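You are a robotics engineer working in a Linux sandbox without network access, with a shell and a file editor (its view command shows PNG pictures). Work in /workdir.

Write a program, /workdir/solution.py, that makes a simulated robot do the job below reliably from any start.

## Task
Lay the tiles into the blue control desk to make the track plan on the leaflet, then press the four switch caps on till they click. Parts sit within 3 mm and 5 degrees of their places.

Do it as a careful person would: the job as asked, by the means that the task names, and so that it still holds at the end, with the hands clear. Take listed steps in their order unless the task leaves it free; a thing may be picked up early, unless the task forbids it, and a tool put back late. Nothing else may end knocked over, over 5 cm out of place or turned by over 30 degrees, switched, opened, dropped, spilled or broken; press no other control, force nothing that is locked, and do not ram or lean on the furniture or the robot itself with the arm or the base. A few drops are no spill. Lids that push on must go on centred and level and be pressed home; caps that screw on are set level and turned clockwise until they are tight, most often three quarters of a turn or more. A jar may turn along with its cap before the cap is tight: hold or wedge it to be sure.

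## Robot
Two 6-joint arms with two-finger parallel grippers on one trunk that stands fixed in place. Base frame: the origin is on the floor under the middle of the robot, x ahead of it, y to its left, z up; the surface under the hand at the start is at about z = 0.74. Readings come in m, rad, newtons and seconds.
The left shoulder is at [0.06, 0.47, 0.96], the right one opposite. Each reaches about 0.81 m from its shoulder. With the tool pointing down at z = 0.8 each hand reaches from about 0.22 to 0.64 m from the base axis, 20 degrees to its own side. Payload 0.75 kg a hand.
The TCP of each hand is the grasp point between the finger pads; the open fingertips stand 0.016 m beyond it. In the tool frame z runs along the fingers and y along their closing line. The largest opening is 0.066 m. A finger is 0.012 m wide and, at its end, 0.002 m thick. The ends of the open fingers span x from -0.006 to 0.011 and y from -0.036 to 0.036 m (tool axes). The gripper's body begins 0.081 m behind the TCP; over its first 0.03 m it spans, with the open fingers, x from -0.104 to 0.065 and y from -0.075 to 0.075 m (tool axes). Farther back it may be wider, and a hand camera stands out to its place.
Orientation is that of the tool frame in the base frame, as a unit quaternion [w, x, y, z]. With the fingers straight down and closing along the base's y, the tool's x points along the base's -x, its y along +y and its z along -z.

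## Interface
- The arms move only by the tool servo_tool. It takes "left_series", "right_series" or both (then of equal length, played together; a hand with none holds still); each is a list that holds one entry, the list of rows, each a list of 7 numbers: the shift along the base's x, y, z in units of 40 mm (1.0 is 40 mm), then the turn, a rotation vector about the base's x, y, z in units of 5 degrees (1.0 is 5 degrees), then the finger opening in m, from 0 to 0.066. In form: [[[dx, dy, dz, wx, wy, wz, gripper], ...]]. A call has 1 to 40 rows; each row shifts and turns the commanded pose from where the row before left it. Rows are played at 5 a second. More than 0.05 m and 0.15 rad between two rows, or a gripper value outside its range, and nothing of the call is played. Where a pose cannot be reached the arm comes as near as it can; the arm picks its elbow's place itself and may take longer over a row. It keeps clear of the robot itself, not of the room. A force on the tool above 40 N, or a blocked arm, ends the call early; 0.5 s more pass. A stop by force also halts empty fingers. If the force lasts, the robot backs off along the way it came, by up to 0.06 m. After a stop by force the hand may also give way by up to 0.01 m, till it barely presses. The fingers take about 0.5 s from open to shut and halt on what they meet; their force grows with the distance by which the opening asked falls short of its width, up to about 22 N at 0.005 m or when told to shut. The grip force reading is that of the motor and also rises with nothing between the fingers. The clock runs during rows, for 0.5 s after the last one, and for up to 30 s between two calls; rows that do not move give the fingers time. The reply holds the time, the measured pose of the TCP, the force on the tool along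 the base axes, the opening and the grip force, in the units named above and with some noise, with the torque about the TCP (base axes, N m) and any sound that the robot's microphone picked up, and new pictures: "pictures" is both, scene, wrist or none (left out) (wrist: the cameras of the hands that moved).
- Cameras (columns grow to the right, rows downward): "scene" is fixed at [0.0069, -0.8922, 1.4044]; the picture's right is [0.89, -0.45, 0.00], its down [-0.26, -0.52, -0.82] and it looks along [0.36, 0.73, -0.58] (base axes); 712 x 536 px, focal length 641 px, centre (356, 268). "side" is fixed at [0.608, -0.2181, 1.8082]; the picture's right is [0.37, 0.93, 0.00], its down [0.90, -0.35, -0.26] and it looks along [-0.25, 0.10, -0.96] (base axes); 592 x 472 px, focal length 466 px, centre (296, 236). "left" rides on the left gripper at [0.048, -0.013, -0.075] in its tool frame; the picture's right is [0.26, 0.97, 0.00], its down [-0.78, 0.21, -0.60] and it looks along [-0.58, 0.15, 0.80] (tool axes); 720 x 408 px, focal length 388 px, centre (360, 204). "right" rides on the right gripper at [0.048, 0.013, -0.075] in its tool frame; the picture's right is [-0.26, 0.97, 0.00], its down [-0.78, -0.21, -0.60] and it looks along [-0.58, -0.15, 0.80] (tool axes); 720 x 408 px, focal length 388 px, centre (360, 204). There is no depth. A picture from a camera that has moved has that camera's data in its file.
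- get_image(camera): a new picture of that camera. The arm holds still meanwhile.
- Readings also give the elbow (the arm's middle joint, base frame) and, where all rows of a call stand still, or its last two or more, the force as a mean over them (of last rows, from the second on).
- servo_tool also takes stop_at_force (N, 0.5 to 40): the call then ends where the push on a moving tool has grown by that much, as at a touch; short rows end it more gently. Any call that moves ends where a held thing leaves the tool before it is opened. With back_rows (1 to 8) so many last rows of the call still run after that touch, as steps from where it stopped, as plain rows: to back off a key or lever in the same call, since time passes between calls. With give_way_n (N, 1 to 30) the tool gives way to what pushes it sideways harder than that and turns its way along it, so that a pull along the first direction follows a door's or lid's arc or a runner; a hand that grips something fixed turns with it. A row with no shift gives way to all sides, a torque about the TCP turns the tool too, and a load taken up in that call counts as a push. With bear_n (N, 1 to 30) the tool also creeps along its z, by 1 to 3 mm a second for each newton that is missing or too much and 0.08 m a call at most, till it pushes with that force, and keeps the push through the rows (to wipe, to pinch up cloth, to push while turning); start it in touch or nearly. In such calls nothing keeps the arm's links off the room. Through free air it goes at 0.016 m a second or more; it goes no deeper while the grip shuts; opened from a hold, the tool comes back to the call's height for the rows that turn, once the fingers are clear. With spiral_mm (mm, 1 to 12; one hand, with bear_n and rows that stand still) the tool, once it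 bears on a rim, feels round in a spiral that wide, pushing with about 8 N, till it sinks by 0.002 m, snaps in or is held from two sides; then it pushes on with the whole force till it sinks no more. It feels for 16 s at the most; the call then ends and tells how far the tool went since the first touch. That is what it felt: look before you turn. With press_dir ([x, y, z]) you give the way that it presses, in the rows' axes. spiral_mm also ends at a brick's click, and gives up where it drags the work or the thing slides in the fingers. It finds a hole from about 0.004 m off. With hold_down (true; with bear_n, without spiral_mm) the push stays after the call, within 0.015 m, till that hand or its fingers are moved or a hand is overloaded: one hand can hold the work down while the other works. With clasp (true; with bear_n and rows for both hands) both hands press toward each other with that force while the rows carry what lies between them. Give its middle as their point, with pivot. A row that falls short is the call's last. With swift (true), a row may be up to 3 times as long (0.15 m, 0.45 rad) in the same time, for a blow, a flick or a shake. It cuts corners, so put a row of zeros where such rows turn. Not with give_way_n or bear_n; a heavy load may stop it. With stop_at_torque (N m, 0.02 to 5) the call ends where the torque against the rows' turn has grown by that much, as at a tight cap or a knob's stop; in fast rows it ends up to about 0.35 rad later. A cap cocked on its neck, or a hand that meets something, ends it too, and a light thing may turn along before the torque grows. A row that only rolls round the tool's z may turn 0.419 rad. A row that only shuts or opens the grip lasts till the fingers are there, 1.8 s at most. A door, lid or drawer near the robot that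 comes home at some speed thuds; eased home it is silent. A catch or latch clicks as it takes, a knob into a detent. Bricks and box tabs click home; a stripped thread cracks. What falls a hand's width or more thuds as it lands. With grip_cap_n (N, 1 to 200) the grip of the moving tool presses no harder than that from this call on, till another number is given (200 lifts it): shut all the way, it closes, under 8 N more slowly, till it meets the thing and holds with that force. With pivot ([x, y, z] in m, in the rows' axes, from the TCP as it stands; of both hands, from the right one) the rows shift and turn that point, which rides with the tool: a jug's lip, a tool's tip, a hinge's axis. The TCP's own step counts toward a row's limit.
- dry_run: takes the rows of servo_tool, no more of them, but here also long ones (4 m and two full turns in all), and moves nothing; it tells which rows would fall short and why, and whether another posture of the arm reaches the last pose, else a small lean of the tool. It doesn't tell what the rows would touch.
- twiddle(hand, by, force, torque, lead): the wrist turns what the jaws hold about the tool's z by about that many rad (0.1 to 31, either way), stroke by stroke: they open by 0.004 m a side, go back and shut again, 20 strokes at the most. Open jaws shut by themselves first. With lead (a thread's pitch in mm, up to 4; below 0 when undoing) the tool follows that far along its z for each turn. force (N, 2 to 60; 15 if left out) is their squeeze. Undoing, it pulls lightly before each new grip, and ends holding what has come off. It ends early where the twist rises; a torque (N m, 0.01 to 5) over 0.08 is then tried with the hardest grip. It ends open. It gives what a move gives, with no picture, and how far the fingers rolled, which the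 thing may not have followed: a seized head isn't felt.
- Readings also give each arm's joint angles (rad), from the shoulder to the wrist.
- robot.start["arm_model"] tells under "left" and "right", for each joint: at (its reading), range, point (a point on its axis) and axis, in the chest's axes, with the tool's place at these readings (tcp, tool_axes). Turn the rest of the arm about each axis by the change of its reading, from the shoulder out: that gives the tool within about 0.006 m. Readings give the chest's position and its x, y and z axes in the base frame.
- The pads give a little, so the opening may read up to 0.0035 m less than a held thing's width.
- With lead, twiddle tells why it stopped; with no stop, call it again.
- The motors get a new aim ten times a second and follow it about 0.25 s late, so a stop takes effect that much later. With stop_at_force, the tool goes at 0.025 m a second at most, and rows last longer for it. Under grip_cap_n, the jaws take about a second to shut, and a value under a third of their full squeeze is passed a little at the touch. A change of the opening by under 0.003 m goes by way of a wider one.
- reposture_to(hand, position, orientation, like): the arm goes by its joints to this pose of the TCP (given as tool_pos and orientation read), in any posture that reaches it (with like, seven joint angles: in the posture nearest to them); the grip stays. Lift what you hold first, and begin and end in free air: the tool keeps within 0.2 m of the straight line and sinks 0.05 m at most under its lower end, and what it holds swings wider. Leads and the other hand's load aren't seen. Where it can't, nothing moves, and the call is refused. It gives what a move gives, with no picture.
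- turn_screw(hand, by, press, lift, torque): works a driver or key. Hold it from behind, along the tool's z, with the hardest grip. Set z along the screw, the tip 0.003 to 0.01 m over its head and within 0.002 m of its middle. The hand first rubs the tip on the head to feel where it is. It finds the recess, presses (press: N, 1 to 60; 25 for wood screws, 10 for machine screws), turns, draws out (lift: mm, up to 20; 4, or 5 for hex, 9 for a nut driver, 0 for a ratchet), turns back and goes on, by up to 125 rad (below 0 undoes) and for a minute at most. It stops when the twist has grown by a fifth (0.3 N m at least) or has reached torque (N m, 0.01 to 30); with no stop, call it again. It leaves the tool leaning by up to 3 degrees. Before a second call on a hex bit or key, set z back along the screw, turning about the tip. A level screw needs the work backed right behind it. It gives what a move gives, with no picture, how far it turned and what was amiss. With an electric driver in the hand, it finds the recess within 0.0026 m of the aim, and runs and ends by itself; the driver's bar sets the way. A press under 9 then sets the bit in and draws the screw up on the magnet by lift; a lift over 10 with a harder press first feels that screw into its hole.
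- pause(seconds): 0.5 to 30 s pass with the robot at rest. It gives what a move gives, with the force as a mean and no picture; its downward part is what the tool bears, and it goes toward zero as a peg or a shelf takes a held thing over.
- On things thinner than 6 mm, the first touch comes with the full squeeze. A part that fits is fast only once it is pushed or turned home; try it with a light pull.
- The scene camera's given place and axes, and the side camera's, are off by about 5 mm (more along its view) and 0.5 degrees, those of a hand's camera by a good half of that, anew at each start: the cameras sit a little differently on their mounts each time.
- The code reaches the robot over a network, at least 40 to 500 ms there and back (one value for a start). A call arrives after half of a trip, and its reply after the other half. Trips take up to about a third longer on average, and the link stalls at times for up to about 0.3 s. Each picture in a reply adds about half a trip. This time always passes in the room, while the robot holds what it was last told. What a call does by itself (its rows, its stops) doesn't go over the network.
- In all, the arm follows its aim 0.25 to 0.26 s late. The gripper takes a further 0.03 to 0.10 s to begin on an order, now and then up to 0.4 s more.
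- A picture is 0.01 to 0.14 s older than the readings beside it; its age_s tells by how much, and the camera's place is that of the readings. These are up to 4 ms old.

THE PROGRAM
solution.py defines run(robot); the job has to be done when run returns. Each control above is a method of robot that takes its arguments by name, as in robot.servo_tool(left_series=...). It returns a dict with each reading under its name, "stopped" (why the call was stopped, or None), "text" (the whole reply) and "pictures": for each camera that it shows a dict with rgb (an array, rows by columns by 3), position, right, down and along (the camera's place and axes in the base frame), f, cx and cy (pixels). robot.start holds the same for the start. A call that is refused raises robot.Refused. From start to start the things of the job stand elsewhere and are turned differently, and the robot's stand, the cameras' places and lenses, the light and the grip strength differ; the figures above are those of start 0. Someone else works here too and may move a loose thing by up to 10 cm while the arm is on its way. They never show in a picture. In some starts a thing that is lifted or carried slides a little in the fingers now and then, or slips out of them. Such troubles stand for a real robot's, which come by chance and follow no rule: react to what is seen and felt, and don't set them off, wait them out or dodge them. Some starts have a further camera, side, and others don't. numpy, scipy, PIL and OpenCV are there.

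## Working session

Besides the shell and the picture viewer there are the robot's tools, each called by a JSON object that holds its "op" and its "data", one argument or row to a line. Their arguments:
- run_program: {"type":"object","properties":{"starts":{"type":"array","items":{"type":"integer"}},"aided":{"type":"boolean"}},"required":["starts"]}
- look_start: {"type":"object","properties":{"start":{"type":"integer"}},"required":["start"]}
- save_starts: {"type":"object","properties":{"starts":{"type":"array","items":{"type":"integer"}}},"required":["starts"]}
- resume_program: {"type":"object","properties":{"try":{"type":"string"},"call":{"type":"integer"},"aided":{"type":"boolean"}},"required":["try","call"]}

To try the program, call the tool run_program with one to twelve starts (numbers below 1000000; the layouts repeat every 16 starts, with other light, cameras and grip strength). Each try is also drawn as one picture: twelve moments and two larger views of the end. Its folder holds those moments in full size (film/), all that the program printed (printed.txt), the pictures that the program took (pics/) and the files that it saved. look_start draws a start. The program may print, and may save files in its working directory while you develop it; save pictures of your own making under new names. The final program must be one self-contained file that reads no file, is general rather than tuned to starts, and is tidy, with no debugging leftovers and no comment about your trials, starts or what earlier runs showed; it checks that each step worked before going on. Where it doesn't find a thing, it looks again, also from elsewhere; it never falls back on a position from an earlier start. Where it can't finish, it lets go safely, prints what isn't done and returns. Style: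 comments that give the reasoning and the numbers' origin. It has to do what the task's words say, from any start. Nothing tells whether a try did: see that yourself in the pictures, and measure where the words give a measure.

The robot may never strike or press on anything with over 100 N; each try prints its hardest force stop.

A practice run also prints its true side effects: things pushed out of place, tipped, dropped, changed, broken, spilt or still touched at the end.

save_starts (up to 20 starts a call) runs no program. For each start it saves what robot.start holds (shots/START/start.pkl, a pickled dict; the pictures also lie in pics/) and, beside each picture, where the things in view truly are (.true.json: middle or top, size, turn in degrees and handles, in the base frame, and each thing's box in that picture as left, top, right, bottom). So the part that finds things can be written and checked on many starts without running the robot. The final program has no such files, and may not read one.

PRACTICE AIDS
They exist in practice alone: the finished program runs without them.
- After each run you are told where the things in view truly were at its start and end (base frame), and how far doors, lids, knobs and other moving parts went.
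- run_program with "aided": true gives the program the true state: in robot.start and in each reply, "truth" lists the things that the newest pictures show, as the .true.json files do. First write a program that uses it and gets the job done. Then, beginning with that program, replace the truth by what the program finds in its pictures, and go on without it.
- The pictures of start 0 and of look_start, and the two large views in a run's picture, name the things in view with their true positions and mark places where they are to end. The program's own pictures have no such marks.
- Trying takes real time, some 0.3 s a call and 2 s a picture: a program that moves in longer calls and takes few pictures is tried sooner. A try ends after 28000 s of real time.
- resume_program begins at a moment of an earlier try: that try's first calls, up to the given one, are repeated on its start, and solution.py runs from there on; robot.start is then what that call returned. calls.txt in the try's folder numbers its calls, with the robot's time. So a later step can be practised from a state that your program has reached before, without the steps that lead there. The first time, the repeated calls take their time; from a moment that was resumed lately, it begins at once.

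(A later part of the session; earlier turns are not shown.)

```bash
cd /workdir && cat src/00_head.py src/10_geom.py src/20_edges.py src/30_models.py
```

```text
"""Lay twelve tiles into the control desk and press the four switch caps on.

The arms' readings are several degrees off, so the hand cameras calibrate them:
every picture of the desk, of a loose part or of the fingers refines one model of
joint offsets and camera mounts.  Each part is then measured where it lies, measured
again in the fingers, set into its place and checked there in a picture.

Lengths are in metres and angles in radians.  A pose is a 4 x 4 matrix; unless told
otherwise it maps a thing's own frame into the base frame.  The frame of a part or of
the desk lies in the middle of its top face, with z up.
"""
import contextlib
import itertools
import math

import cv2
import numpy as np
from scipy.spatial.transform import Rotation

MM = 0.001
DEG = math.pi / 180
UP = np.array([0.0, 0.0, 1.0])
HANDS = ("left", "right")
TABLE_Z = 0.74                      # given in the task

# Sizes of the kit, measured in close pictures of the hand cameras.
PITCH = 46 * MM                     # from pocket to pocket
POCKET_HALF = 18.5 * MM             # a tile's foot has 0.5 mm of play and a 2 mm chamfer
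DESK_HALF = np.array([106.0, 83.0]) * MM
DESK_TOP = TABLE_Z + 26 * MM
PIN_HEIGHT = 20 * MM                # of the switches' pins over the desk
TILE_HALF = 22.5 * MM
TILE_HEIGHT = 22 * MM
TILE_SEAT = 10.7 * MM               # a laid tile's top over the desk; its wide head stays outside
CAP_RADIUS = 10 * MM
CAP_DISC = 6.12 * MM                # radius of the grey disc on a cap's top
CAP_HEIGHT = 16 * MM
CAP_SEAT = 27 * MM                  # a pressed cap's top over the desk

# The leaflet's plan in the order of its steps: back, middle and front row, each from
# left to right.  The desk's x runs to the right and its y away from the yellow strip.
# Each entry is a tile's kind and how many quarter turns it lies from PRINTS.
PLAN = (
    (("buffer stop", 2), ("platform", 0), ("curve", 1), ("engine shed", 1)),
    (("signal", 0), ("points", 0), ("points", 2), ("mirrored points", 0)),
    (("blank", 0), ("curve", 3), ("straight", 0), ("turntable", 0)),
)
CAP_PLAN = (("black cap", 1, 1), ("black cap", 1, 2), ("black cap", 1, 3), ("green cap", 2, 3))


# ---------------------------------------------------------------- poses

def rot_y(angle):
    c, s = math.cos(angle), math.sin(angle)
    return np.array([[c, 0, s], [0, 1, 0], [-s, 0, c]])


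def rot_z(angle):
    c, s = math.cos(angle), math.sin(angle)
    return np.array([[c, -s, 0], [s, c, 0], [0, 0, 1]])


def make_pose(rotation=None, position=(0, 0, 0)):
    pose = np.eye(4)
    if rotation is not None:
        pose[:3, :3] = rotation
    pose[:3, 3] = position
    return pose


def level_pose(x, y, z, yaw=0.0):
    return make_pose(rot_z(yaw), (x, y, z))


def invert(pose):
    return make_pose(pose[:3, :3].T, -pose[:3, :3].T @ pose[:3, 3])


def apply(pose, points):
    return np.asarray(points) @ pose[:3, :3].T + pose[:3, 3]


def shifted(pose, shift):
    return make_pose(pose[:3, :3], pose[:3, 3] + shift)


def from_vector(vector):
    """The pose of six numbers: a shift and a rotation vector."""
    return make_pose(cv2.Rodrigues(np.array(vector[3:6], float))[0], vector[:3])


def to_vector(pose):
    return np.r_[pose[:3, 3], Rotation.from_matrix(pose[:3, :3]).as_rotvec()]


def yaw_of(pose):
    return math.atan2(pose[1, 0] - pose[0, 1], pose[0, 0] + pose[1, 1])


def tilt_of(pose):
    return math.acos(np.clip(pose[2, 2], -1, 1))


def wrap(angle, period=2 * math.pi):
    return (angle + period / 2) % period - period / 2


def apart(a, b):
    """How far two poses lie from each other, seen from above."""
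    return math.hypot(*(a[:2, 3] - b[:2, 3]))


def adjoint(pose):
    """Carries a small motion (shift, turn) from the pose's own frame into its parent's."""
    rotation = pose[:3, :3]
    x, y, z = pose[:3, 3]
    matrix = np.zeros((6, 6))
    matrix[:3, :3] = matrix[3:, 3:] = rotation
    matrix[:3, 3:] = np.array([[0, -z, y], [z, 0, -x], [-y, x, 0]]) @ rotation
    return matrix


# ---------------------------------------------------------------- kinematics

class Chain:
    """One arm: waist, shoulder, elbow and a wrist whose three axes meet in a point.

    Angles are counted as on the right arm; three of the left arm's axes are mirrored.
    """

    def __init__(self, start, hand):
        model = start["arm_model"][hand]
        self.signs = np.array([-1, 1, 1, -1, 1, -1]) if hand == "left" else np.ones(6)
        shoulder, elbow, wrist = (np.array(model["point"][i]) for i in (1, 3, 5))
        self.shoulder = shoulder + np.round(start["chest position"], 3)
        self.upper = np.linalg.norm(elbow - shoulder)
        self.fore = np.linalg.norm(wrist - elbow)
        self.hand = np.linalg.norm(model["tcp"] - wrist)
        at = self.angles(model["at"])
        forward, _, up = rot_z(-at[0]) @ (elbow - shoulder)
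        self.crank = math.atan2(forward, up) - at[1]    # the upper arm is L-shaped
        self.low, self.high = np.delete(np.array(model["range"]), 2, axis=0).T

    def angles(self, reading):
        """The third of the seven readings belongs to no real joint."""
        return np.delete(np.array(reading, float), 2) * self.signs

    def links(self, q):
        """The tool's pose and, for each joint, a point on its axis and the axis."""
        waist = rot_z(q[0])
        elbow = self.shoulder + waist @ rot_y(q[1] + self.crank)[:, 2] * self.upper
        fore = waist @ rot_y(q[1] + q[2]) @ rot_z(q[3])
        wrist = elbow + fore[:, 2] * self.fore
        tool = fore @ rot_y(q[4]) @ rot_z(q[5])
        points = np.array([self.shoulder, self.shoulder, elbow, wrist, wrist, wrist])
        axes = np.array([UP, waist[:, 1], waist[:, 1], fore[:, 2], fore[:, 1], tool[:, 2]])
        return make_pose(tool, wrist + tool[:, 2] * self.hand), points, axes

    def forward(self, q):
        return self.links(q)[0]

    def jacobian(self, q, point):
        """How a point of the tool's frame shifts, and how the tool turns, with each joint."""
        tool, pivots, axes = self.links(q)
        return np.c_[np.cross(axes, apply(tool, point) - pivots), axes].T

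    def inverse(self, tools):
        """Joint angles, elbow up, for one or many poses; out of reach, the elbow is straight."""
        x, y, z = np.moveaxis(tools[..., :3, 3] - tools[..., :3, 2] * self.hand - self.shoulder, -1, 0)
        cosine = (x * x + y * y + z * z - self.upper ** 2 - self.fore ** 2) / (2 * self.upper * self.fore)
        bend = np.arccos(np.clip(cosine, -1, 1))
        waist = np.arctan2(y, x)
        shoulder = (np.arctan2(np.hypot(x, y), z) - self.crank
                    - np.arctan2(self.fore * np.sin(bend), self.upper + self.fore * np.cos(bend)))
        elbow = bend + self.crank
        # The rows of the tool's rotation, taken into the forearm's frame.
        x, y, z = np.moveaxis(tools[..., :3, :3], (-2, -1), (0, 1))
        x, y = x * np.cos(waist) + y * np.sin(waist), y * np.cos(waist) - x * np.sin(waist)
        pitch = shoulder + elbow
        x, z = x * np.cos(pitch) - z * np.sin(pitch), z * np.cos(pitch) + x * np.sin(pitch)
        return np.stack([waist, shoulder, elbow, np.arctan2(y[2], x[2]),
                         np.arccos(np.clip(z[2], -1, 1)), np.arctan2(z[1], -z[0])], axis=-1)


# ---------------------------------------------------------------- pictures and edges
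# A thing's outline is an array of samples.  Each row holds a point, the edge's direction
# and three weights on red, green and blue.  The weighted sum is higher on the left of the
# edge than on its right, so a shape that stands out is drawn counterclockwise.

def line_edge(a, b, weights, step=1.5 * MM):
    a, b = np.array(a, float), np.array(b, float)
    length = np.linalg.norm(b - a)
    count = max(1, round(length / step))
    shares = np.arange(1, count + 1)[:, None] / (count + 1)
    return np.hstack([a + shares * (b - a), np.tile(np.r_[(b - a) / length, weights], (count, 1))])


def polygon_edges(corners, z, weights, step=1.5 * MM):
    corners = [(x, y, z) for x, y in corners]
    return np.vstack([line_edge(a, b, weights, step) for a, b in zip(corners, corners[1:] + corners[:1])])


def moved_edges(pose, edges):
    return np.c_[apply(pose, edges[:, :3]), edges[:, 3:6] @ pose[:3, :3].T, edges[:, 6:]]


def disc(radius, centre=(0, 0)):
    angles = np.arange(0, 360, 10) * DEG
    return np.c_[np.cos(angles), np.sin(angles)] * radius + centre


def box(x0, x1, y0, y1):
    return np.array([(x0, y0), (x1, y0), (x1, y1), (x0, y1)], float)


def square(half):
    return box(-half, half, -half, half)


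def sample(image, pixels):
    """The image at an array of (column, row) places, shaped rows x columns x 2."""
    pixels = np.clip(pixels, -9, 9999).astype(np.float32)
    return cv2.remap(image, pixels, None, cv2.INTER_LINEAR, borderMode=cv2.BORDER_REPLICATE)


class View:
    """One picture.  For a hand's camera it also keeps the joint angles it was taken at."""

    def __init__(self, picture, hand=None, q=None, opening=None):
        self.rgb = cv2.GaussianBlur(np.asarray(picture["rgb"], np.float32), (0, 0), 0.7)
        self.focal = picture["f"]
        self.centre = np.array([picture["cx"], picture["cy"]]) - 0.5
        axes = np.array([picture["right"], picture["down"], picture["along"]]).T
        self.camera = make_pose(Rotation.from_matrix(axes).as_matrix(), picture["position"])
        self.hand, self.q, self.opening = hand, q, opening
        self.uncover()

    def uncover(self):
        self.clear = np.zeros(self.rgb.shape[:2], np.uint8)
        self.clear[3:-3, 3:-3] = 1

    def cover(self, points, margin):
        """Leave out the polygon through points (camera frame), widened by some pixels."""
        polygon = [np.round(self.project(points)).astype(np.int32)]
        cv2.fillPoly(self.clear, polygon, 0)
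        cv2.polylines(self.clear, polygon, True, 0, 2 * margin)

    def project(self, points):
        return points[..., :2] / np.maximum(points[..., 2:], MM) * self.focal + self.centre

    def pixels_of(self, points):
        return self.project(apply(invert(self.camera), points))

    def shows(self, pixels):
        rows, columns = self.clear.shape
        return self.clear[np.clip(pixels[..., 1] + 0.5, 0, rows - 1).astype(int),
                          np.clip(pixels[..., 0] + 0.5, 0, columns - 1).astype(int)] > 0

    def from_above(self, area, z, cell):
        """The picture redrawn on a level plane: colours, where they are valid, and places."""
        x0, x1, y0, y1 = area
        x, y = np.meshgrid(np.arange(x0, x1, cell), np.arange(y0, y1, cell))
        places = np.dstack([x, y, np.full_like(x, z)])
        pixels = self.pixels_of(places)
        return sample(self.rgb, pixels), self.shows(pixels), places

    def normals(self, edges, pose):
        """Where samples fall in the picture, and the unit steps to their left."""
        points = apply(pose, edges[:, :3])
        pixels = self.project(points)
        along = self.project(points + edges[:, 3:6] @ pose[:3, :3].T * 1e-5) - pixels
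        along /= np.linalg.norm(along, axis=1, keepdims=True) + 1e-12
        return pixels, np.c_[along[:, 1], -along[:, 0]]

    def find_edges(self, edges, pixels, normals, radius):
        """For each sample: how far off the edge lies, its strength, and its brighter side."""
        steps = np.arange(-radius - 3, radius + 4)
        colours = sample(self.rgb, pixels[:, None] + steps[:, None] * normals[:, None])
        profile = np.einsum("nsc,nc->ns", colours, edges[:, 6:9])
        slope = profile[:, 2:] - profile[:, :-2]
        inner = slope[:, 2:-2]
        peaks = inner * (inner >= slope[:, 1:-3]) * (inner >= slope[:, 3:-1])
        peaks = peaks * (1 - 0.5 * (steps[3:-3] / (radius + 0.5)) ** 2)
        row, best = np.arange(len(edges)), peaks.argmax(1) + 2
        around = np.arange(-2, 3)
        hump = np.maximum(slope[row[:, None], best[:, None] + around] - 0.4 * slope[row, best, None], 1e-9)
        left, right = colours[row, best + 3].sum(1) + 10, colours[row, best - 1].sum(1) + 10
        return steps[best + 1] + hump @ around / hump.sum(1), peaks.max(1), (left - right) / (left + right)


MIN_CONTRAST = 7            # grey levels over two pixels; the grain stays under it
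BLOOM = (0.6, 0.15)         # pixels by which full white spreads over black: mean and spread


class Fit:
    """An outline fitted to a view.  Its pose is given in the camera's frame.

    spread tells how far the pose may stray from the guess, along and about its own axes.
    quality is the share of the visible samples that lie on an edge.
    """

    def __init__(self, view, edges, guess, spread, radii=(8, 4, 2, 2)):
        self.pose, self.info = guess, np.zeros((6, 6))
        self.quality, self.visible, self.count = 0.0, 0.0, 0
        prior = np.diag(1 / np.r_[spread, BLOOM[1]] ** 2)
        bloom = BLOOM[0]
        for radius in radii:
            pixels, normals = view.normals(edges, self.pose)
            shown = view.shows(pixels)
            if shown.sum() < 8:
                return
            pixels, normals, points = pixels[shown], normals[shown], edges[shown, :3]
            offset, strength, brighter = view.find_edges(edges[shown], pixels, normals, radius)
            found = pixels + normals * offset[:, None]
            for step in range(4):
                seen = apply(self.pose, points)
                miss = ((found - view.project(seen)) * normals).sum(1) + bloom * brighter
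                slope = np.c_[normals, -(normals * seen[:, :2]).sum(1) / seen[:, 2]]
                slope = slope * view.focal / seen[:, 2:] @ self.pose[:3, :3]
                jacobian = np.c_[slope, np.cross(points, slope), -brighter]
                # Neighbouring samples share their errors: each counts as good to half a pixel.
                weight = 4 * (strength > MIN_CONTRAST) / (1 + (miss / max(0.8, radius * 0.6 ** step)) ** 2) ** 2
                info = jacobian.T @ (jacobian * weight[:, None])
                pull = np.r_[to_vector(invert(self.pose) @ guess), BLOOM[0] - bloom]
                change = np.linalg.solve(info + prior, jacobian.T @ (weight * miss) + prior @ pull)
                self.pose, bloom = self.pose @ from_vector(change), bloom + change[6]
        self.info = info[:6, :6] - np.outer(info[6, :6], info[6, :6]) / (info[6, 6] + prior[6, 6])
        self.count = int(((strength > MIN_CONTRAST) & (abs(miss) < 1.0)).sum())
        self.quality, self.visible = self.count / shown.sum(), shown.mean()


def search_fit(view, edges, guess, spread, enough=0.8, tries=12, radii=(12, 6, 3, 2)):
    """The best of several fits that begin around the guess."""
    random = np.random.default_rng(0)
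    best = Fit(view, edges, guess, spread, radii)
    for _ in range(tries):
        if best.quality >= enough:
            break
        fit = Fit(view, edges, guess @ from_vector(random.normal(size=6) * spread), spread, radii)
        if fit.count * fit.quality > best.count * best.quality:
            best = fit
    return best


def spread_of(shift, height, tilt, turn):
    """A spread for Fit from millimetres and degrees."""
    return np.array([shift * MM, shift * MM, height * MM, tilt * DEG, tilt * DEG, turn * DEG])


def behind(eye, points, pose, half, height):
    """Which points a square block hides from the eye.  The block hangs under its pose."""
    to_block = invert(pose)
    eye, points = apply(to_block, eye), apply(to_block, points)
    ray = points - eye + 1e-12
    a, b = (np.array([-half, -half, -height]) - eye) / ray, (np.array([half, half, 0]) - eye) / ray
    return np.minimum(a, b).max(1) < np.minimum(np.maximum(a, b).min(1), 1)


# ---------------------------------------------------------------- what things look like

def cell_pose(row, column):
    """A pocket's mouth in the desk's frame; row 0 is the back row."""
    return level_pose((column - 1.5) * PITCH, (1 - row) * PITCH, 0)


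CELLS = list(itertools.product(range(3), range(4)))
PINS = [shifted(cell_pose(row, column), UP * PIN_HEIGHT) for _, row, column in CAP_PLAN]
STRIP = box(-60, 60, -81, -72) * MM         # the yellow strip along the desk's front
DESK_EDGES = np.vstack(
    [polygon_edges(square(1) * DESK_HALF, 0, (-0.7, 0, 0.8), step=2.5 * MM),
     polygon_edges(STRIP, 0.3 * MM, (0.7, 0.3, -0.3), step=2.5 * MM)]
    + [polygon_edges(square(POCKET_HALF) + cell_pose(*cell)[:2, 3], 0, (0.2, -0.3, -1), step=2.5 * MM)
       for cell in CELLS])

# One finger in the tool's frame, in mm from its pad, traced in the hand camera's picture:
# down the far edge, over the tip, up the near edge and round the knuckle.
FINGER = np.array([(-32.5, 9, -74), (-11.55, 3, -14), (-1.05, 0, 16), (8.8, 0, 16), (8.8, 2.1, 16),
                   (13.8, 12.85, -9), (19, 23.6, -34), (23, 27, -41), (23, 70, -41), (-32, 70, -74)]) * MM


def finger_outline(side, opening):
    return (FINGER + (0, opening / 2, 0)) * (1, side, 1)


def finger_edges(opening):
    edges = []
    for side in (1, -1):
        points = finger_outline(side, opening)
        edges += [line_edge(points[i], points[i + 1], np.full(3, side / 3), step=1.2 * MM) for i in (1, 2, 4)]
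    return np.vstack(edges)


def find_desk(view, area, yaws):
    """The place in the area where the picture best matches a blue plate with dark pockets."""
    cell = 4 * MM
    colours, valid, places = view.from_above(area, DESK_TOP, cell)
    red, green, blue = np.moveaxis(colours + 8, 2, 0)
    wood = valid & (red > 1.3 * blue)
    is_blue = np.float32(valid & (blue > 1.15 * red) & (green > 1.05 * red))
    is_dark = np.float32(valid & (red < 0.55 * np.median(red[wood] if wood.any() else red)))
    u, v = np.meshgrid(*[np.arange(-38, 39) * cell] * 2)
    best_score, best = -math.inf, None
    for yaw in yaws:
        x, y = u * math.cos(yaw) + v * math.sin(yaw), v * math.cos(yaw) - u * math.sin(yaw)
        outside = np.maximum(abs(x) - DESK_HALF[0], abs(y) - DESK_HALF[1])
        pockets = ((outside < -18 * MM) & (abs(wrap(x - PITCH / 2, PITCH)) < POCKET_HALF)
                   & (abs(wrap(y, PITCH)) < POCKET_HALF))
        strip = (abs(x) < STRIP[1, 0]) & (y > STRIP[0, 1]) & (y < STRIP[2, 1])
        plate = (outside < 0) & ~pockets & ~strip
        around = (outside > 8 * MM) & (outside < 25 * MM)
        pockets, strip, plate, around = (np.float32(m / m.sum()) for m in (pockets, strip, plate, around))
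        score = (cv2.filter2D(is_blue, -1, plate - 0.5 * (around + pockets) - 0.3 * strip)
                 + cv2.filter2D(is_dark, -1, 0.3 * (pockets - around - strip)))
        if score.max() > best_score:
            best_score, best = score.max(), level_pose(*places.reshape(-1, 3)[score.argmax()], yaw)
    return best
```

```bash
cd /workdir && cat src/35_parts.py src/40_calib.py src/50_room.py
```

```text
# The tiles' prints, in mm.  An ink is given by its share of the ground's red, green and blue.
BLACK, HOLE = (0.3, 0.3, 0.32), (0.2, 0.2, 0.2)
RED, YELLOW, BLUE, GREEN = (1.03, 0.37, 0.37), (1.15, 0.92, 0.3), (0.39, 0.54, 0.9), (0.4, 0.7, 0.48)
TRACK = box(-23, 23, -3, 3)
BRANCH = np.array([(-22.5, 3), (-22.5, -3), (-19.7, -3), (3, 19.7), (3, 22.5), (-3, 22.5)])
PRINTS = {
    "blank": [],
    "straight": [(BLACK, TRACK)],
    "curve": [(BLACK, BRANCH)],
    "buffer stop": [(BLACK, box(-23, 8, -3, 3)), (RED, box(8, 14, -11, 11))],
    "engine shed": [(BLACK, box(-23, -6, -3, 3)), (BLUE, box(-6, 18, -14, 14))],
    "platform": [(BLACK, TRACK), (YELLOW, box(-20, 20, 7, 18))],
    "signal": [(BLACK, TRACK), (BLACK, box(-12, 3, -13.7, -11.3)), (RED, disc(6.5, (9, -12.5)))],
    "points": [(BLACK, TRACK), (BLACK, BRANCH * (1, -1)), (HOLE, disc(5.5))],
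    "mirrored points": [(BLACK, TRACK), (BLACK, BRANCH), (HOLE, disc(5.5))],
    "turntable": [(GREEN, disc(18.5)), ((1, 1, 1), disc(14)), (BLACK, box(-23, -6, -3, 3)), (HOLE, disc(5.5))],
}
SAME_AFTER = {"blank": 1, "straight": 2}        # quarter turns that leave a print as it was


def is_tile(kind):
    return kind in PRINTS


def height_of(kind):
    return TILE_HEIGHT if is_tile(kind) else CAP_HEIGHT


def half_of(kind):
    return TILE_HALF if is_tile(kind) else CAP_RADIUS


def ink_at(kind, places, blur):
    """A print's colours at an array of places on the tile, blurred over some mm."""
    image = np.ones((400, 400, 3), np.float32)          # 8 pixels to the mm
    for ink, corners in PRINTS[kind]:
        cv2.fillPoly(image, [np.round(corners * 8 + 200).astype(np.int32)], ink)
    return sample(cv2.GaussianBlur(image, (0, 0), 8 * blur), places / MM * 8 + 200)


def print_edges(kind):
    """The edges within a print that no other ink covers."""
    if not PRINTS[kind]:
        return np.zeros((0, 9))
    edges = np.vstack([polygon_edges(corners * MM, 0, (0, 0, 0)) for _, corners in PRINTS[kind]])
    aside = np.c_[-edges[:, 4], edges[:, 3]] * MM
    left, right = ink_at(kind, np.array([edges[:, :2] + aside, edges[:, :2] - aside]), 0.1)
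    contrast = abs(left - right).sum(1, keepdims=True)
    edges[:, 6:] = (left - right) / (contrast + 1e-9)
    return edges[(contrast[:, 0] > 0.8) & (abs(edges[:, :2]).max(1) < TILE_HALF - 1.5 * MM)]


TILE_OUTLINE = polygon_edges(square(TILE_HALF), 0, (0, 0.4, 0.6))   # wood lacks green and blue
PRINT_EDGES = {kind: print_edges(kind) for kind in PRINTS}
TILE_GRID = np.dstack(np.meshgrid(*[np.linspace(-19.5, 19.5, 27) * MM] * 2, 0))
TILE_LOOKS = {(kind, turns): ink_at(kind, (TILE_GRID @ rot_z(turns * 90 * DEG))[..., :2], 0.9)
              for kind in PRINTS for turns in range(SAME_AFTER.get(kind, 4))}
CAP_EDGES = polygon_edges(disc(CAP_DISC), 0, (1, 0, 0))


def edges_of(kind):
    return np.vstack([TILE_OUTLINE, PRINT_EDGES[kind]]) if is_tile(kind) else CAP_EDGES


def cap_outline(pose):
    """A cap's edges when it has this pose in the camera's frame."""
    # Black and green are both poor in red.  A cap's outline runs round the far side of
    # its shoulder, which lies 2 mm under its top, and round the near side of its base.
    eye = invert(pose)[:2, 3]
    dark = (-1, 0, 0)
    shoulder, base = (polygon_edges(disc(CAP_RADIUS), z, dark) for z in (-2 * MM, -CAP_HEIGHT + 0.3 * MM))
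    near = base[:, :2] @ eye > CAP_RADIUS ** 2
    edges = [CAP_EDGES, shoulder[~near], base[near]]
    for i in np.flatnonzero(near != np.roll(near, 1)):
        a, b = (shoulder[i], base[i]) if near[i] else (base[i], shoulder[i])
        edges.append(line_edge(a[:3], b[:3], dark))
    return np.vstack(edges)


LAST = []  # DEV
class Part:
    def __init__(self, kind, pose):
        self.kind, self.pose = kind, pose


def name_tile(view, pose):
    """The tile whose print shows at this pose, turned as its print is; None if none does."""
    pixels = view.pixels_of(apply(pose, TILE_GRID))
    colours, shown = sample(view.rgb, pixels), view.shows(pixels)
    if shown.mean() < 0.5:
        return None
    colours = colours[shown]
    ground = np.median(colours[colours.min(1) >= np.percentile(colours.min(1), 60)], axis=0) + 1
    colours = (colours / ground).ravel()
    # The hand casts soft shadows: the light may vary over the tile as a quadratic.
    x, y = np.repeat(TILE_GRID[shown, :2] / TILE_HALF, 3, axis=0).T
    shades = np.c_[np.ones_like(x), x, y, x * x, x * y, y * y]
    misses = {}
    for key, look in TILE_LOOKS.items():
        lit = shades * look[shown].reshape(-1, 1)
        misses[key] = ((lit @ np.linalg.solve(lit.T @ lit, lit.T @ colours) - colours) ** 2).mean()
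    kind, turns = min(misses, key=misses.get)
    LAST[:] = kind, misses[kind, turns] ** 0.5, sorted(misses.values())[1] ** 0.5, ground.min() / ground.max()  # DEV
    if misses[kind, turns] > 0.11 ** 2 or ground.min() < 0.72 * ground.max():
        return None
    return Part(kind, pose @ level_pose(0, 0, 0, turns * 90 * DEG))


def name_cap(view, pose):
    """The cap that shows at this pose; None if there is no grey disc in a darker rim."""
    rings = np.array([np.c_[disc(radius), np.zeros(36)] for radius in (3.5 * MM, 8.2 * MM)])
    middle, rim = np.median(sample(view.rgb, view.pixels_of(apply(pose, rings))), axis=1)
    if rim[0] > 0.75 * middle[0] or middle.min() < 0.7 * middle.max():
        return None
    return Part("green cap" if rim[1] > 1.15 * max(rim[0], rim[2]) else "black cap", pose)


def peaks_of(score, floor, width):
    """The row and column of each place that beats the floor and its surroundings."""
    return map(tuple, np.argwhere((score > floor) & (score >= cv2.dilate(score, np.ones((width, width))))))


def find_tiles(view, area):
    """The level tiles on the table: squares of the right size that carry a known print."""
    half = 15
    colours, valid, places = view.from_above(area, TABLE_Z + TILE_HEIGHT, TILE_HALF / half)
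    light = np.log(colours @ np.float32([0, 0.4, 0.6]) + 10)
    slope_x, slope_y = (cv2.Sobel(light, -1, *order, scale=1 / 8) * valid for order in ((1, 0), (0, 1)))
    u, v = np.meshgrid(*[np.arange(-22, 23)] * 2)
    scores = []
    for yaw in np.arange(0, 90, 6) * DEG:
        sides = []
        for angle in yaw + np.arange(4) * 90 * DEG:
            c, s = math.cos(angle), math.sin(angle)
            line = np.maximum(1 - abs(u * c + v * s - half), 0) * (abs(v * c - u * s) < half - 1)
            inward = -(slope_x * c + slope_y * s) - abs(slope_y * c - slope_x * s)
            sides.append(cv2.filter2D(np.clip(inward / 0.06, 0, 1), -1, np.float32(line / line.sum())))
        scores.append(sum(sides) / 4)
    scores = np.array(scores)
    for peak in peaks_of(scores.max(0), 0.55, half):
        guess = level_pose(*places[peak], scores[:, peak[0], peak[1]].argmax() * 6 * DEG)
        fit = Fit(view, TILE_OUTLINE, invert(view.camera) @ guess, spread_of(3, 1, 0.3, 4), (6, 4, 2, 2))
        part = name_tile(view, view.camera @ fit.pose)
        if part and fit.quality > 0.55 and fit.visible > 0.85:
            yield part


def find_caps(view, area):
    """The upright caps on the table: bright discs in dark rings."""
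    colours, valid, places = view.from_above(area, TABLE_Z + CAP_HEIGHT, MM)
    light = np.log(colours[..., 0] + 10)
    u, v = np.meshgrid(*[np.arange(-10, 11)] * 2)
    radius, sector = np.hypot(u, v) * MM, np.arctan2(v, u) // (60 * DEG) % 6

    def mean_over(mask):
        return cv2.filter2D(light, -1, np.float32(mask / mask.sum()))

    rim = np.max([mean_over((abs(radius - 8.3 * MM) < MM) & (sector == i)) for i in range(6)], axis=0)
    for peak in peaks_of((mean_over(radius < 5.5 * MM) - rim) * valid, 0.15, 21):
        guess = invert(view.camera) @ level_pose(*places[peak])
        fit = Fit(view, cap_outline(guess), guess, spread_of(2, 1, 0.3, 0.1), (4, 2, 2))
        part = name_cap(view, view.camera @ fit.pose)
        if part and fit.quality > 0.65 and fit.visible > 0.75:
            yield part


# ---------------------------------------------------------------- calibration

class Calibration:
    """The joint offsets and camera mounts of both arms and the desk's pose, by least squares.

    The unknowns are, for each hand, six offsets and six numbers for its camera's mount,
    and then the desk's x, y, z and yaw.
    """

    # Spreads after the task's figures: 2 to 6 degrees at the hand, some mm at its camera.
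    ARM_SPREAD = np.r_[0.02, 0.02, 0.02, 0.05, 0.03, 0.06, 3 * MM, 3 * MM, 5 * MM, np.full(3, 0.35 * DEG)]
    DESK_SPREAD = np.array([50 * MM, 50 * MM, 1 * MM, 10 * DEG])
    WOBBLE = spread_of(0.3, 0.3, 0.12, 0.12)    # what this model leaves unexplained of a camera's pose

    def __init__(self, start, chains):
        self.chains = chains
        self.values = np.zeros(28)
        self.expected = np.zeros(28)
        self.sightings = []
        self.given_mounts = {
            hand: invert(chain.forward(chain.angles(start["arm_model"][hand]["at"])))
            @ View(start["pictures"][hand]).camera for hand, chain in chains.items()}

    @staticmethod
    def slots(hand):
        first = 12 * HANDS.index(hand)
        return slice(first, first + 6), slice(first + 6, first + 12)

    def offsets(self, hand):
        return self.values[self.slots(hand)[0]]

    def mount(self, hand):
        return self.given_mounts[hand] @ from_vector(self.values[self.slots(hand)[1]])

    def tool(self, hand, q):
        """Where the tool truly is when the joints read q."""
        return self.chains[hand].forward(q + self.offsets(hand))

    @property
    def desk(self):
        return level_pose(*self.values[24:])

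    def expect_desk(self, pose):
        self.values[24:] = self.expected[24:] = pose[0, 3], pose[1, 3], DESK_TOP, yaw_of(pose)

    def add(self, view, fit, of_desk):
        """Take in a fit of the desk, or else of the fingers."""
        carry = adjoint(invert(fit.pose)) * self.WOBBLE
        info = fit.info @ np.linalg.inv(np.eye(6) + carry @ carry.T @ fit.info)
        self.sightings.append((view.hand, view.q if of_desk else None, invert(fit.pose), info))
        for _ in range(8):
            if self.improve() < 0.5 * MM:
                break

    def improve(self):
        prior = 1 / np.r_[self.ARM_SPREAD, self.ARM_SPREAD, self.DESK_SPREAD] ** 2
        normal, gradient = np.diag(prior), prior * (self.values - self.expected)
        desk, mounts = self.desk, {hand: self.mount(hand) for hand in HANDS}
        for hand, q, seen, info in self.sightings:
            offset_slots, mount_slots = self.slots(hand)
            jacobian = np.zeros((6, 28))
            camera = mounts[hand]               # in the frame of what was seen
            if q is not None:
                tool, points, axes = self.chains[hand].links(q + self.offsets(hand))
                camera = invert(desk) @ tool @ camera
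                jacobian[:, offset_slots] = -adjoint(invert(desk)) @ np.c_[np.cross(points, axes), axes].T
                jacobian[:3, 24:27], jacobian[5, 27] = desk[:3, :3].T, 1
            jacobian[:, mount_slots] = -adjoint(camera)
            miss = to_vector(seen @ invert(camera))
            weighted = jacobian.T @ info / math.sqrt(1 + miss @ info @ miss / 25)
            normal += weighted @ jacobian
            gradient += weighted @ miss
        change = np.linalg.solve(normal, gradient)
        self.values -= change
        return abs(change).max()


# ---------------------------------------------------------------- what the hands must keep clear of

FAR = 9.0
LEAFLET = (0.42, 0.297)         # an A3 sheet, which covers its easel
EASEL_LEAN = 30 * DEG
# What stands round the desk, in the desk's frame, triangulated from the two fixed cameras.
OTHER_EASEL = level_pose(0.625, 0.154, TABLE_Z - DESK_TOP)
FURNITURE = np.array([[(-FAR, 0.355, -FAR), (FAR, FAR, FAR)],           # the wall
                      [(-FAR, 0.273, 0.254), (-0.008, FAR, FAR)],       # the window and its sill
                      [(-FAR, -0.15, -FAR), (-0.40, 0.06, 0.035)],      # a pile of shirts
                      [(0.505, -0.09, -FAR), (FAR, 0.005, 0.035)]])     # a model turntable
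PLATFORM = np.array([(-FAR, -FAR, -FAR), (0.165, FAR, 0.875)])          # under the arms; base frame

# Balls that enclose the hand, as the other hand's camera shows it: x, y, z in the tool's
# frame and the radius.
BODY_BALLS = np.array([(-94, 11, -113, 17), (-94, -11, -113, 17), (-66, 0, -124, 24),   # the plate on its back
                       (8, 63, -82, 17), (8, -63, -82, 17), (-10, 63, -82, 17), (-10, -63, -82, 17),
                       (-3, 32, -85, 30), (-3, -32, -85, 30),                           # the fingers' rail
                       (53, 13, -79, 14), (53, -13, -79, 14),                           # the camera
                       (0, 0, -150, 38), (0, 0, -200, 38),                              # motor and wrist
                       (0, 42, -48, 25), (0, -42, -48, 25)]) * MM                       # the knuckles
HAND_BALLS = np.vstack([BODY_BALLS, np.array([(2, 35, -10, 13), (2, -35, -10, 13)]) * MM])


def box_distance(points, low, high):
    beyond = np.maximum(np.maximum(low - points, points - high), 0)
    return np.sqrt(np.einsum("...i,...i", beyond, beyond))


def part_distance(part, points):
    half = half_of(part.kind)
    return box_distance(apply(invert(part.pose), points), (-half, -half, -height_of(part.kind)), (half, half, 0))


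def easel_distance(foot, width, points):
    """An easel is a wedge behind its board; its pose lies in the middle of the board's foot."""
    local = apply(invert(foot), points)
    return np.maximum(box_distance(local, (-width / 2, 0, -FAR), (width / 2, FAR, 0.27)),
                      local @ (0, -math.cos(EASEL_LEAN), math.sin(EASEL_LEAN)))


def carried(tools, points):
    """Where points of the tool's frame lie, for one or many poses of the tool."""
    return points @ np.swapaxes(tools[..., :3, :3], -1, -2) + tools[..., None, :3, 3]


class Room:
    """The desk is loose; the furniture is placed by where the desk stood at first."""

    def __init__(self):
        self.desk = self.anchor = None
        # The leaflet stands somewhere behind the desk: till it is seen, it is taken as wider and nearer.
        self.easel, self.easel_width = level_pose(0, 0.11, TABLE_Z - DESK_TOP), 0.7

    def furniture_distance(self, points):
        local = apply(invert(self.anchor), points)
        return np.min([easel_distance(self.easel, self.easel_width, local),
                       easel_distance(OTHER_EASEL, LEAFLET[0], local), box_distance(points, *PLATFORM)]
                      + [box_distance(local, *piece) for piece in FURNITURE], axis=0)

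    def desk_distance(self, points):
        return box_distance(apply(invert(self.desk), points), np.r_[-DESK_HALF, -FAR], np.r_[DESK_HALF, 0])

    def clearance(self, tools):
        return (self.furniture_distance(carried(tools, HAND_BALLS[:, :3])) - HAND_BALLS[:, 3]).min(-1)

    def in_sight(self, eye, points):
        """Which points neither the furniture nor the desk hides from the eye."""
        rays = points + np.linspace(0, 0.8, 12)[:, None, None] ** 2 * (eye - points)
        return (np.minimum(self.furniture_distance(rays) - 5 * MM, self.desk_distance(rays)) > 0).all(0)

    def find_leaflet(self, views):
        """Set the easel where paper borders on wood: first along its foot, then at its sides."""
        outline = polygon_edges(box(-LEAFLET[0] / 2, LEAFLET[0] / 2, 0, LEAFLET[1]), 0, (0, 0, 0), step=8 * MM)
        board = from_vector([0, 0, 2 * MM, 90 * DEG - EASEL_LEAN, 0, 0])

        def best(edges, poses):
            scores, inward = 0, np.cross(UP, edges[:, 3:6]) * 2 * MM
            sides = [carried(self.anchor @ poses @ board, edges[:, :3] + way) for way in (inward, -inward)]
            for view in views:
                inside, outside = (view.pixels_of(side) for side in sides)
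                contrast = (sample(view.rgb, inside) - sample(view.rgb, outside)) @ (-0.5, 0, 1)
                scores += (np.clip(contrast, 0, 30) * view.shows(inside) * view.shows(outside)).sum(1)
            return poses[scores.argmax()]

        foot = best(outline[outline[:, 1] == 0], np.array([
            level_pose(0, y * MM, TABLE_Z - DESK_TOP, yaw * DEG)
            for y in np.arange(95, 200, 1.5) for yaw in np.arange(-8, 8, 0.4)]))
        self.easel = best(outline[(outline[:, 1] > 0) & (outline[:, 1] < LEAFLET[1] / 2)],
                          np.array([foot @ level_pose(x * MM, 0, 0) for x in range(-130, 130)]))
        self.easel_width = LEAFLET[0]
        note("leaflet", show(self.easel))  # DEV
```

```bash
cd /workdir && cat src/60_arm.py devtail.py build.sh sm.sh
```

```text
# ---------------------------------------------------------------- moving an arm

DOWN = np.diag([-1.0, 1.0, -1.0])
WIDE_OPEN = 0.066
CRUISE_Z = DESK_TOP + 82 * MM       # a carried tile then passes 25 mm over the desk's pins and caps
# Friction holds each joint till its aim is this far off, to either side: found by
# reversing the joints in small steps.
PLAY = np.array([2.5, 13, 7, 2, 2.5, 2]) / 1000
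STIFFNESS = np.array([140, 140, 140, 40, 40, 40])       # N m a radian, from the force readings


class Halted(Exception):
    """A call ended before its last row."""


def tool_rotation(yaw, tilt):
    """Fingers down, then tilted about their closing line; above 0 the camera looks more steeply."""
    return rot_z(yaw) @ rot_y(tilt) @ DOWN


def at_cruise(tools):
    raised = tools.copy()
    raised[..., 2, 3] = np.maximum(raised[..., 2, 3], CRUISE_Z)
    return raised


class Arm:
    """One arm.  Its poses are true ones, by the calibration; its angles are as the joints read.

    The robot takes steps from its last aim, and the joints trail that aim by a sag, which
    changes slowly with the posture, and by a slack, which changes sides when a joint reverses.
    """

    def __init__(self, robot, hand, calibration, room):
        self.robot, self.hand, self.calibration, self.room = robot, hand, calibration, room
        self.chain = calibration.chains[hand]
        self.read(robot.start)
        self.aim, self.sag, self.slack = self.q, np.zeros(6), np.zeros(6)
        self.opening = min(self.width, WIDE_OPEN)
        self.clicks = 0

    def read(self, reply):
        self.q = self.chain.angles(reply[self.hand + "_joint angles"])
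        # The tool's pose is told more finely than the joints' angles are.
        rotation = Rotation.from_quat(np.roll(reply[self.hand + "_orientation"], -1)).as_matrix()
        fine = self.chain.inverse(make_pose(rotation, reply[self.hand + "_tool_pos"]))
        if abs(fine - self.q).max() < 0.02:
            self.q = fine
        self.width = reply[self.hand + "_gripper_width"]

    @property
    def tool(self):
        return self.calibration.tool(self.hand, self.q)

    def holds(self, kind):
        """The pads give, so the opening reads up to 3.5 mm less than the part's width."""
        return -5 * MM < self.width - 2 * half_of(kind) < 2 * MM

    def angles_for(self, tools):
        return self.chain.inverse(tools) - self.calibration.offsets(self.hand)

    def strain(self, tools):
        """0 for easy poses, more near the limits of the arm or the room, infinite beyond them."""
        q = self.angles_for(tools)
        margins = np.array([
            (q[..., 2] - self.chain.crank - 0.33) / 0.25,       # a straight elbow loses a freedom,
            (q[..., 4] - 0.25) / 0.25,                          # and so does a straight wrist
            (np.minimum(q - self.chain.low, self.chain.high - q).min(-1) - 0.08) / 0.15,
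            (self.room.clearance(tools) - 4 * MM) / (22 * MM)])
        return np.where(margins < 0, np.inf, 2 * np.maximum(1 - margins, 0) ** 2).sum(0)

    def send(self, steps, **options):
        """Play rows of shifts and turns."""
        rows = [[*(step[:3] / 0.04).tolist(), *(step[3:] / (5 * DEG)).tolist(), float(self.opening)] for step in steps]
        reply = self.robot.servo_tool(**{self.hand + "_series": [rows]}, **options)
        self.read(reply)
        self.clicks += "snap" in reply["text"]
        if reply["stopped"] or "out of reach" in reply["text"]:
            self.aim = self.q
            raise Halted(reply["stopped"] or "a pose was out of reach")
        return reply

    def steps_through(self, aims):
        poses = np.array([self.chain.forward(q) for q in aims])
        turns = poses[1:, :3, :3] @ np.swapaxes(poses[:-1, :3, :3], 1, 2)
        return np.c_[np.diff(poses[:, :3, 3], axis=0), Rotation.from_matrix(turns).as_rotvec()]

    def play(self, aims):
        """Play one row for each of these joint aims."""
        steps = self.steps_through(np.vstack([self.aim, aims]))
        for first in range(0, len(steps), 40):
            self.send(steps[first:first + 40])
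        self.aim = aims[-1]

    def follow(self, path, pace=1.0):
        """Go through a list of joint angles that ends in free air, easing in and out."""
        slacks = [self.slack]
        for change in np.diff(np.vstack([self.q, path]), axis=0):
            slacks.append(np.where(abs(change) > 0.0004, np.sign(change) * PLAY, slacks[-1]))
        aims = np.vstack([self.aim, path + self.sag + slacks[1:]])
        # A row may be 0.05 m or 0.15 rad long.
        steps = self.steps_through(aims)
        lengths = np.maximum(np.linalg.norm(steps[:, :3], axis=1) / 0.04, np.linalg.norm(steps[:, 3:], axis=1) / 0.12)
        marks = np.r_[0, np.cumsum(lengths + 1e-6)] / pace
        speeds = np.r_[0.5, np.ones(max(0, math.ceil(marks[-1] - 1))), 0.5]
        self.play(np.array([np.interp(np.cumsum(speeds) / speeds.sum() * marks[-1], marks, a) for a in aims.T]).T)
        self.slack = slacks[-1]
        self.sag = self.aim - self.q - self.slack

    def line(self, start, goal):
        """Joint angles along the straight way between two poses near each other."""
        change = to_vector(invert(start) @ goal)
        count = math.ceil(np.linalg.norm(change[:3]) / (15 * MM) + 1e-6)
        return self.angles_for(np.array([start @ from_vector(change * (i + 1) / count) for i in range(count)]))

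    def move(self, goal):
        self.follow(self.line(self.tool, goal), pace=0.4)

    def rise(self, height):
        self.move(shifted(self.tool, UP * height))

    def go_directly(self, goal):
        self.follow(np.linspace(self.q, self.angles_for(goal), 30)[1:])

    def swing(self, first, last, pull, lift):
        """A way between two postures that keeps its height, drawn in and raised in its middle."""
        heights = [self.calibration.tool(self.hand, q)[2, 3] for q in (first, last)]
        path = []
        for share in np.linspace(0, 1, math.ceil(abs(last - first).max() / 0.06) + 2)[1:]:
            bump = min(1.0, 1.5 * math.sin(math.pi * share))
            q = first + (last - first) * share + np.array([0, 0, 1, 0, 0, 0]) * pull * bump
            for _ in range(3):
                position = self.calibration.tool(self.hand, q)[:3, 3]
                too_high = position[2] - np.interp(share, (0, 1), heights) - lift * bump
                q[1] += too_high / max(0.15, math.hypot(*(position - self.chain.shoulder)[:2]))
            path.append(q)

    def travel(self, goal):
        """Up to cruising height, across by the plainest way that clears the furniture, and down."""
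        up, down = self.line(self.tool, at_cruise(self.tool)), self.line(at_cruise(goal), goal)
        best_room, best = -math.inf, None
        for lift, pull in itertools.product((0, 0.05, 0.1), (0, 0.2, -0.2, 0.45, -0.45, 0.7)):
            across = self.swing(up[-1], self.angles_for(at_cruise(goal)), pull, lift)
            if pull and across[:, 2].min() < self.chain.crank + 0.33:
                continue
            tools = np.array([self.calibration.tool(self.hand, q) for q in across])
            room = min(20 * MM, self.room.clearance(tools).min())
            if room > best_room + 2 * MM:
                best_room, best = room, across
            if best_room >= 18 * MM:
                break
        note("travel", self.hand, goal[:3, 3] * 1000, "room %.0f" % (best_room * 1000))  # DEV
        self.follow(np.vstack([up, best, down]))
        note("  arrived", show(invert(goal) @ self.tool))  # DEV

    def slope(self, height):
        """The shift to a place that much higher, from which the arm comes down most exactly.

        On a plumb way down the elbow would all but stand, and stick.  Coming a little from
        outside, it keeps turning one way.
        """
        return height * (UP + 0.2 * rot_z(self.q[0])[:, 0])

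    def levers(self, point):
        """How a point of the tool's frame moves with each joint."""
        return self.chain.jacobian(self.q + self.calibration.offsets(self.hand), point)[:3]

    def nudge(self, point, target):
        """Bring a point of the tool's frame to a target a few mm away, as exactly as the arm can.

        The robot follows small turns only roughly, so this uses a pure shift: the one which,
        once each joint's play is taken up, moves the point as far as is wanted.
        """
        wanted = target - apply(self.tool, point)
        to_joints = np.linalg.inv(self.chain.jacobian(self.aim, np.zeros(3)))[:, :3]
        to_point = self.levers(point)
        shift = wanted.copy()
        for _ in range(300):
            pushed = self.slack + to_joints @ shift
            slack = np.clip(pushed, -PLAY, PLAY)
            shift += 0.3 * (wanted - to_point @ (pushed - 0.9 * slack))
        count = max(2, math.ceil(np.linalg.norm(shift) / (4 * MM)))
        self.send([np.r_[shift / count, 0, 0, 0]] * count)
        self.aim, self.slack = self.chain.inverse(shifted(self.chain.forward(self.aim), shift)), slack
        note("  nudge", wanted * 1000, "shift", shift * 1000, "left", (target - apply(self.tool, point)) * 1000, "slack", slack * 1000)  # DEV

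    def height_over(self, point, target):
        return (apply(self.tool, point) - target)[2]

    def lower(self, point, target, plumb, step):
        """Lower a point of the tool's frame to a target; tell how far over it the point halts.

        The way slopes but for its last stretch, which is plumb.  It ends once the tool has
        fallen about a step behind; it then bears on something with some 1.2 N for each mm.
        """
        height, lag = self.height_over(point, target), 0.0
        while height > 1.2 * MM and lag < 0.75 * step:
            drop = min(height / math.ceil(height / step), step - lag + 0.5 * MM)
            aim = height - drop
            self.nudge(point, target + UP * min(aim, plumb) + self.slope(max(aim - plumb, 0)))
            height = self.height_over(point, target)
            lag = 0.0 if height - aim < 0.25 * drop else lag + height - aim
        return height

    def press(self, point, force):
        """Bear down harder with a point of the tool's frame, by so many newtons.

        A mere downward shift of the aim would also push outward, with two thirds of that force.
        """
        offsets = -force * self.levers(point)[2] / STIFFNESS
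        self.play(self.aim + np.array([[0.5], [1]]) * offsets)

    def relax(self):
        """Stay here, but bear on nothing."""
        self.play(np.linspace(self.aim, self.q + self.sag + self.slack, 3)[1:])

    def rub(self, point, radius):
        """Circle twice and come back, with the wrist alone, so that the arm's push stays as it is."""
        shares = np.linspace(0, 1, 17)[1:, None]
        spiral = radius * (0.6 + 0.4 * shares) * np.c_[np.cos(shares * 4 * math.pi), np.sin(shares * 4 * math.pi)]
        offsets = np.zeros((len(spiral) + 1, 6))
        offsets[:-1, 3:5] = spiral @ np.linalg.inv(self.levers(point)[:2, 3:5]).T
        self.play(self.aim + offsets)

    def set_fingers(self, opening):
        self.opening = opening
        self.send([np.zeros(6)] * 2)

    def look(self):
        reply = self.send([np.zeros(6)], pictures="wrist")
        view = View(reply["pictures"][self.hand], self.hand, self.q, self.width)
        self.place_view(view)
        return view

    def place_view(self, view):
        """Give a view its calibrated pose and leave the fingers out of it."""
        mount = self.calibration.mount(self.hand)
        view.camera = self.calibration.tool(self.hand, view.q) @ mount
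        view.uncover()
        for side in (1, -1):
            view.cover(apply(invert(mount), finger_outline(side, view.opening)), 4)


# ---- development only
import pickle as _pickle, time as _time
np.set_printoptions(precision=1, suppress=True, linewidth=220)
_STATE = {"n": 0, "pic": 0, "t": 0.0, "file": "dbg.txt"}
def note(*a):
    with open(_STATE["file"], "a") as f: print("c%d p%d %.0fs" % (_STATE["n"], _STATE["pic"], _STATE["t"]), *a, file=f)
def show(pose):
    v = to_vector(pose); return "%s %s" % (v[:3] * 1000, v[3:] / DEG)
class Recorder:
    def __init__(s, robot):
        s.robot = robot; s.start = robot.start; s.Refused = robot.Refused
        s.live = type(robot).__name__ != "Replay"
        s.log("start", {}, robot.start)
    def log(s, name, kw, r):
        if not s.live: return
        r = dict(r); r["pictures"] = {c: {k: v for k, v in p.items() if k != "rgb"} for c, p in (r.get("pictures") or {}).items()}
        with open("log.pkl", "ab") as f: _pickle.dump((name, kw, r, _STATE["pic"]), f)
    def __getattr__(s, name):
        def call(**kw):
            r = getattr(s.robot, name)(**kw)
            _STATE["n"] += 1; _STATE["pic"] += bool(r.get("pictures")); _STATE["t"] = r.get("time_s", _STATE["t"])
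            s.log(name, kw, r)
            extra = [l for l in r["text"].split("\n") if not l.startswith(("left_", "right_", "chest", "time")) and "allow a turn" not in l]
            if r["stopped"] or (extra and name != "get_image"): note("  !!", r["stopped"], extra)
            return r
        return call

main = run
def run(robot):
    import traceback
    t0 = _time.time(); c0 = _time.process_time()
    try: main(Recorder(robot))
    except Exception: print(traceback.format_exc()[-1500:])
    note("real %.0f s, cpu %.0f s" % (_time.time() - t0, _time.process_time() - c0))
#!/bin/bash
# build.sh [final]
cd /workdir
if [ "$1" = final ]; then cat src/*.py | grep -v '# DEV$' > solution.py; else cat src/*.py devtail.py $1 > solution.py; fi
python3 -c "import ast;ast.parse(open('solution.py').read())" && wc -l solution.py
#!/bin/bash
# sm.sh RUN: unusual events
for d in runs/$1_start*; do echo "--- $d $(tail -1 $d/dbg.txt) relays $(grep -c '== step.* [1-9]$' $d/dbg.txt) rubs $(grep -c RUB $d/dbg.txt) snaps $(grep -c snap $d/dbg.txt)"; grep -E '!!|HALTED|AMISS|width ([0-9]|1[0-5]|[23][0-9]|4[0-2]|4[6-9]|[56][0-9])\.|measure.* None' $d/dbg.txt | grep -v "None \['heard: snap'\]" | cut -c1-${3:-210} | head -${2:-8}; done
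```

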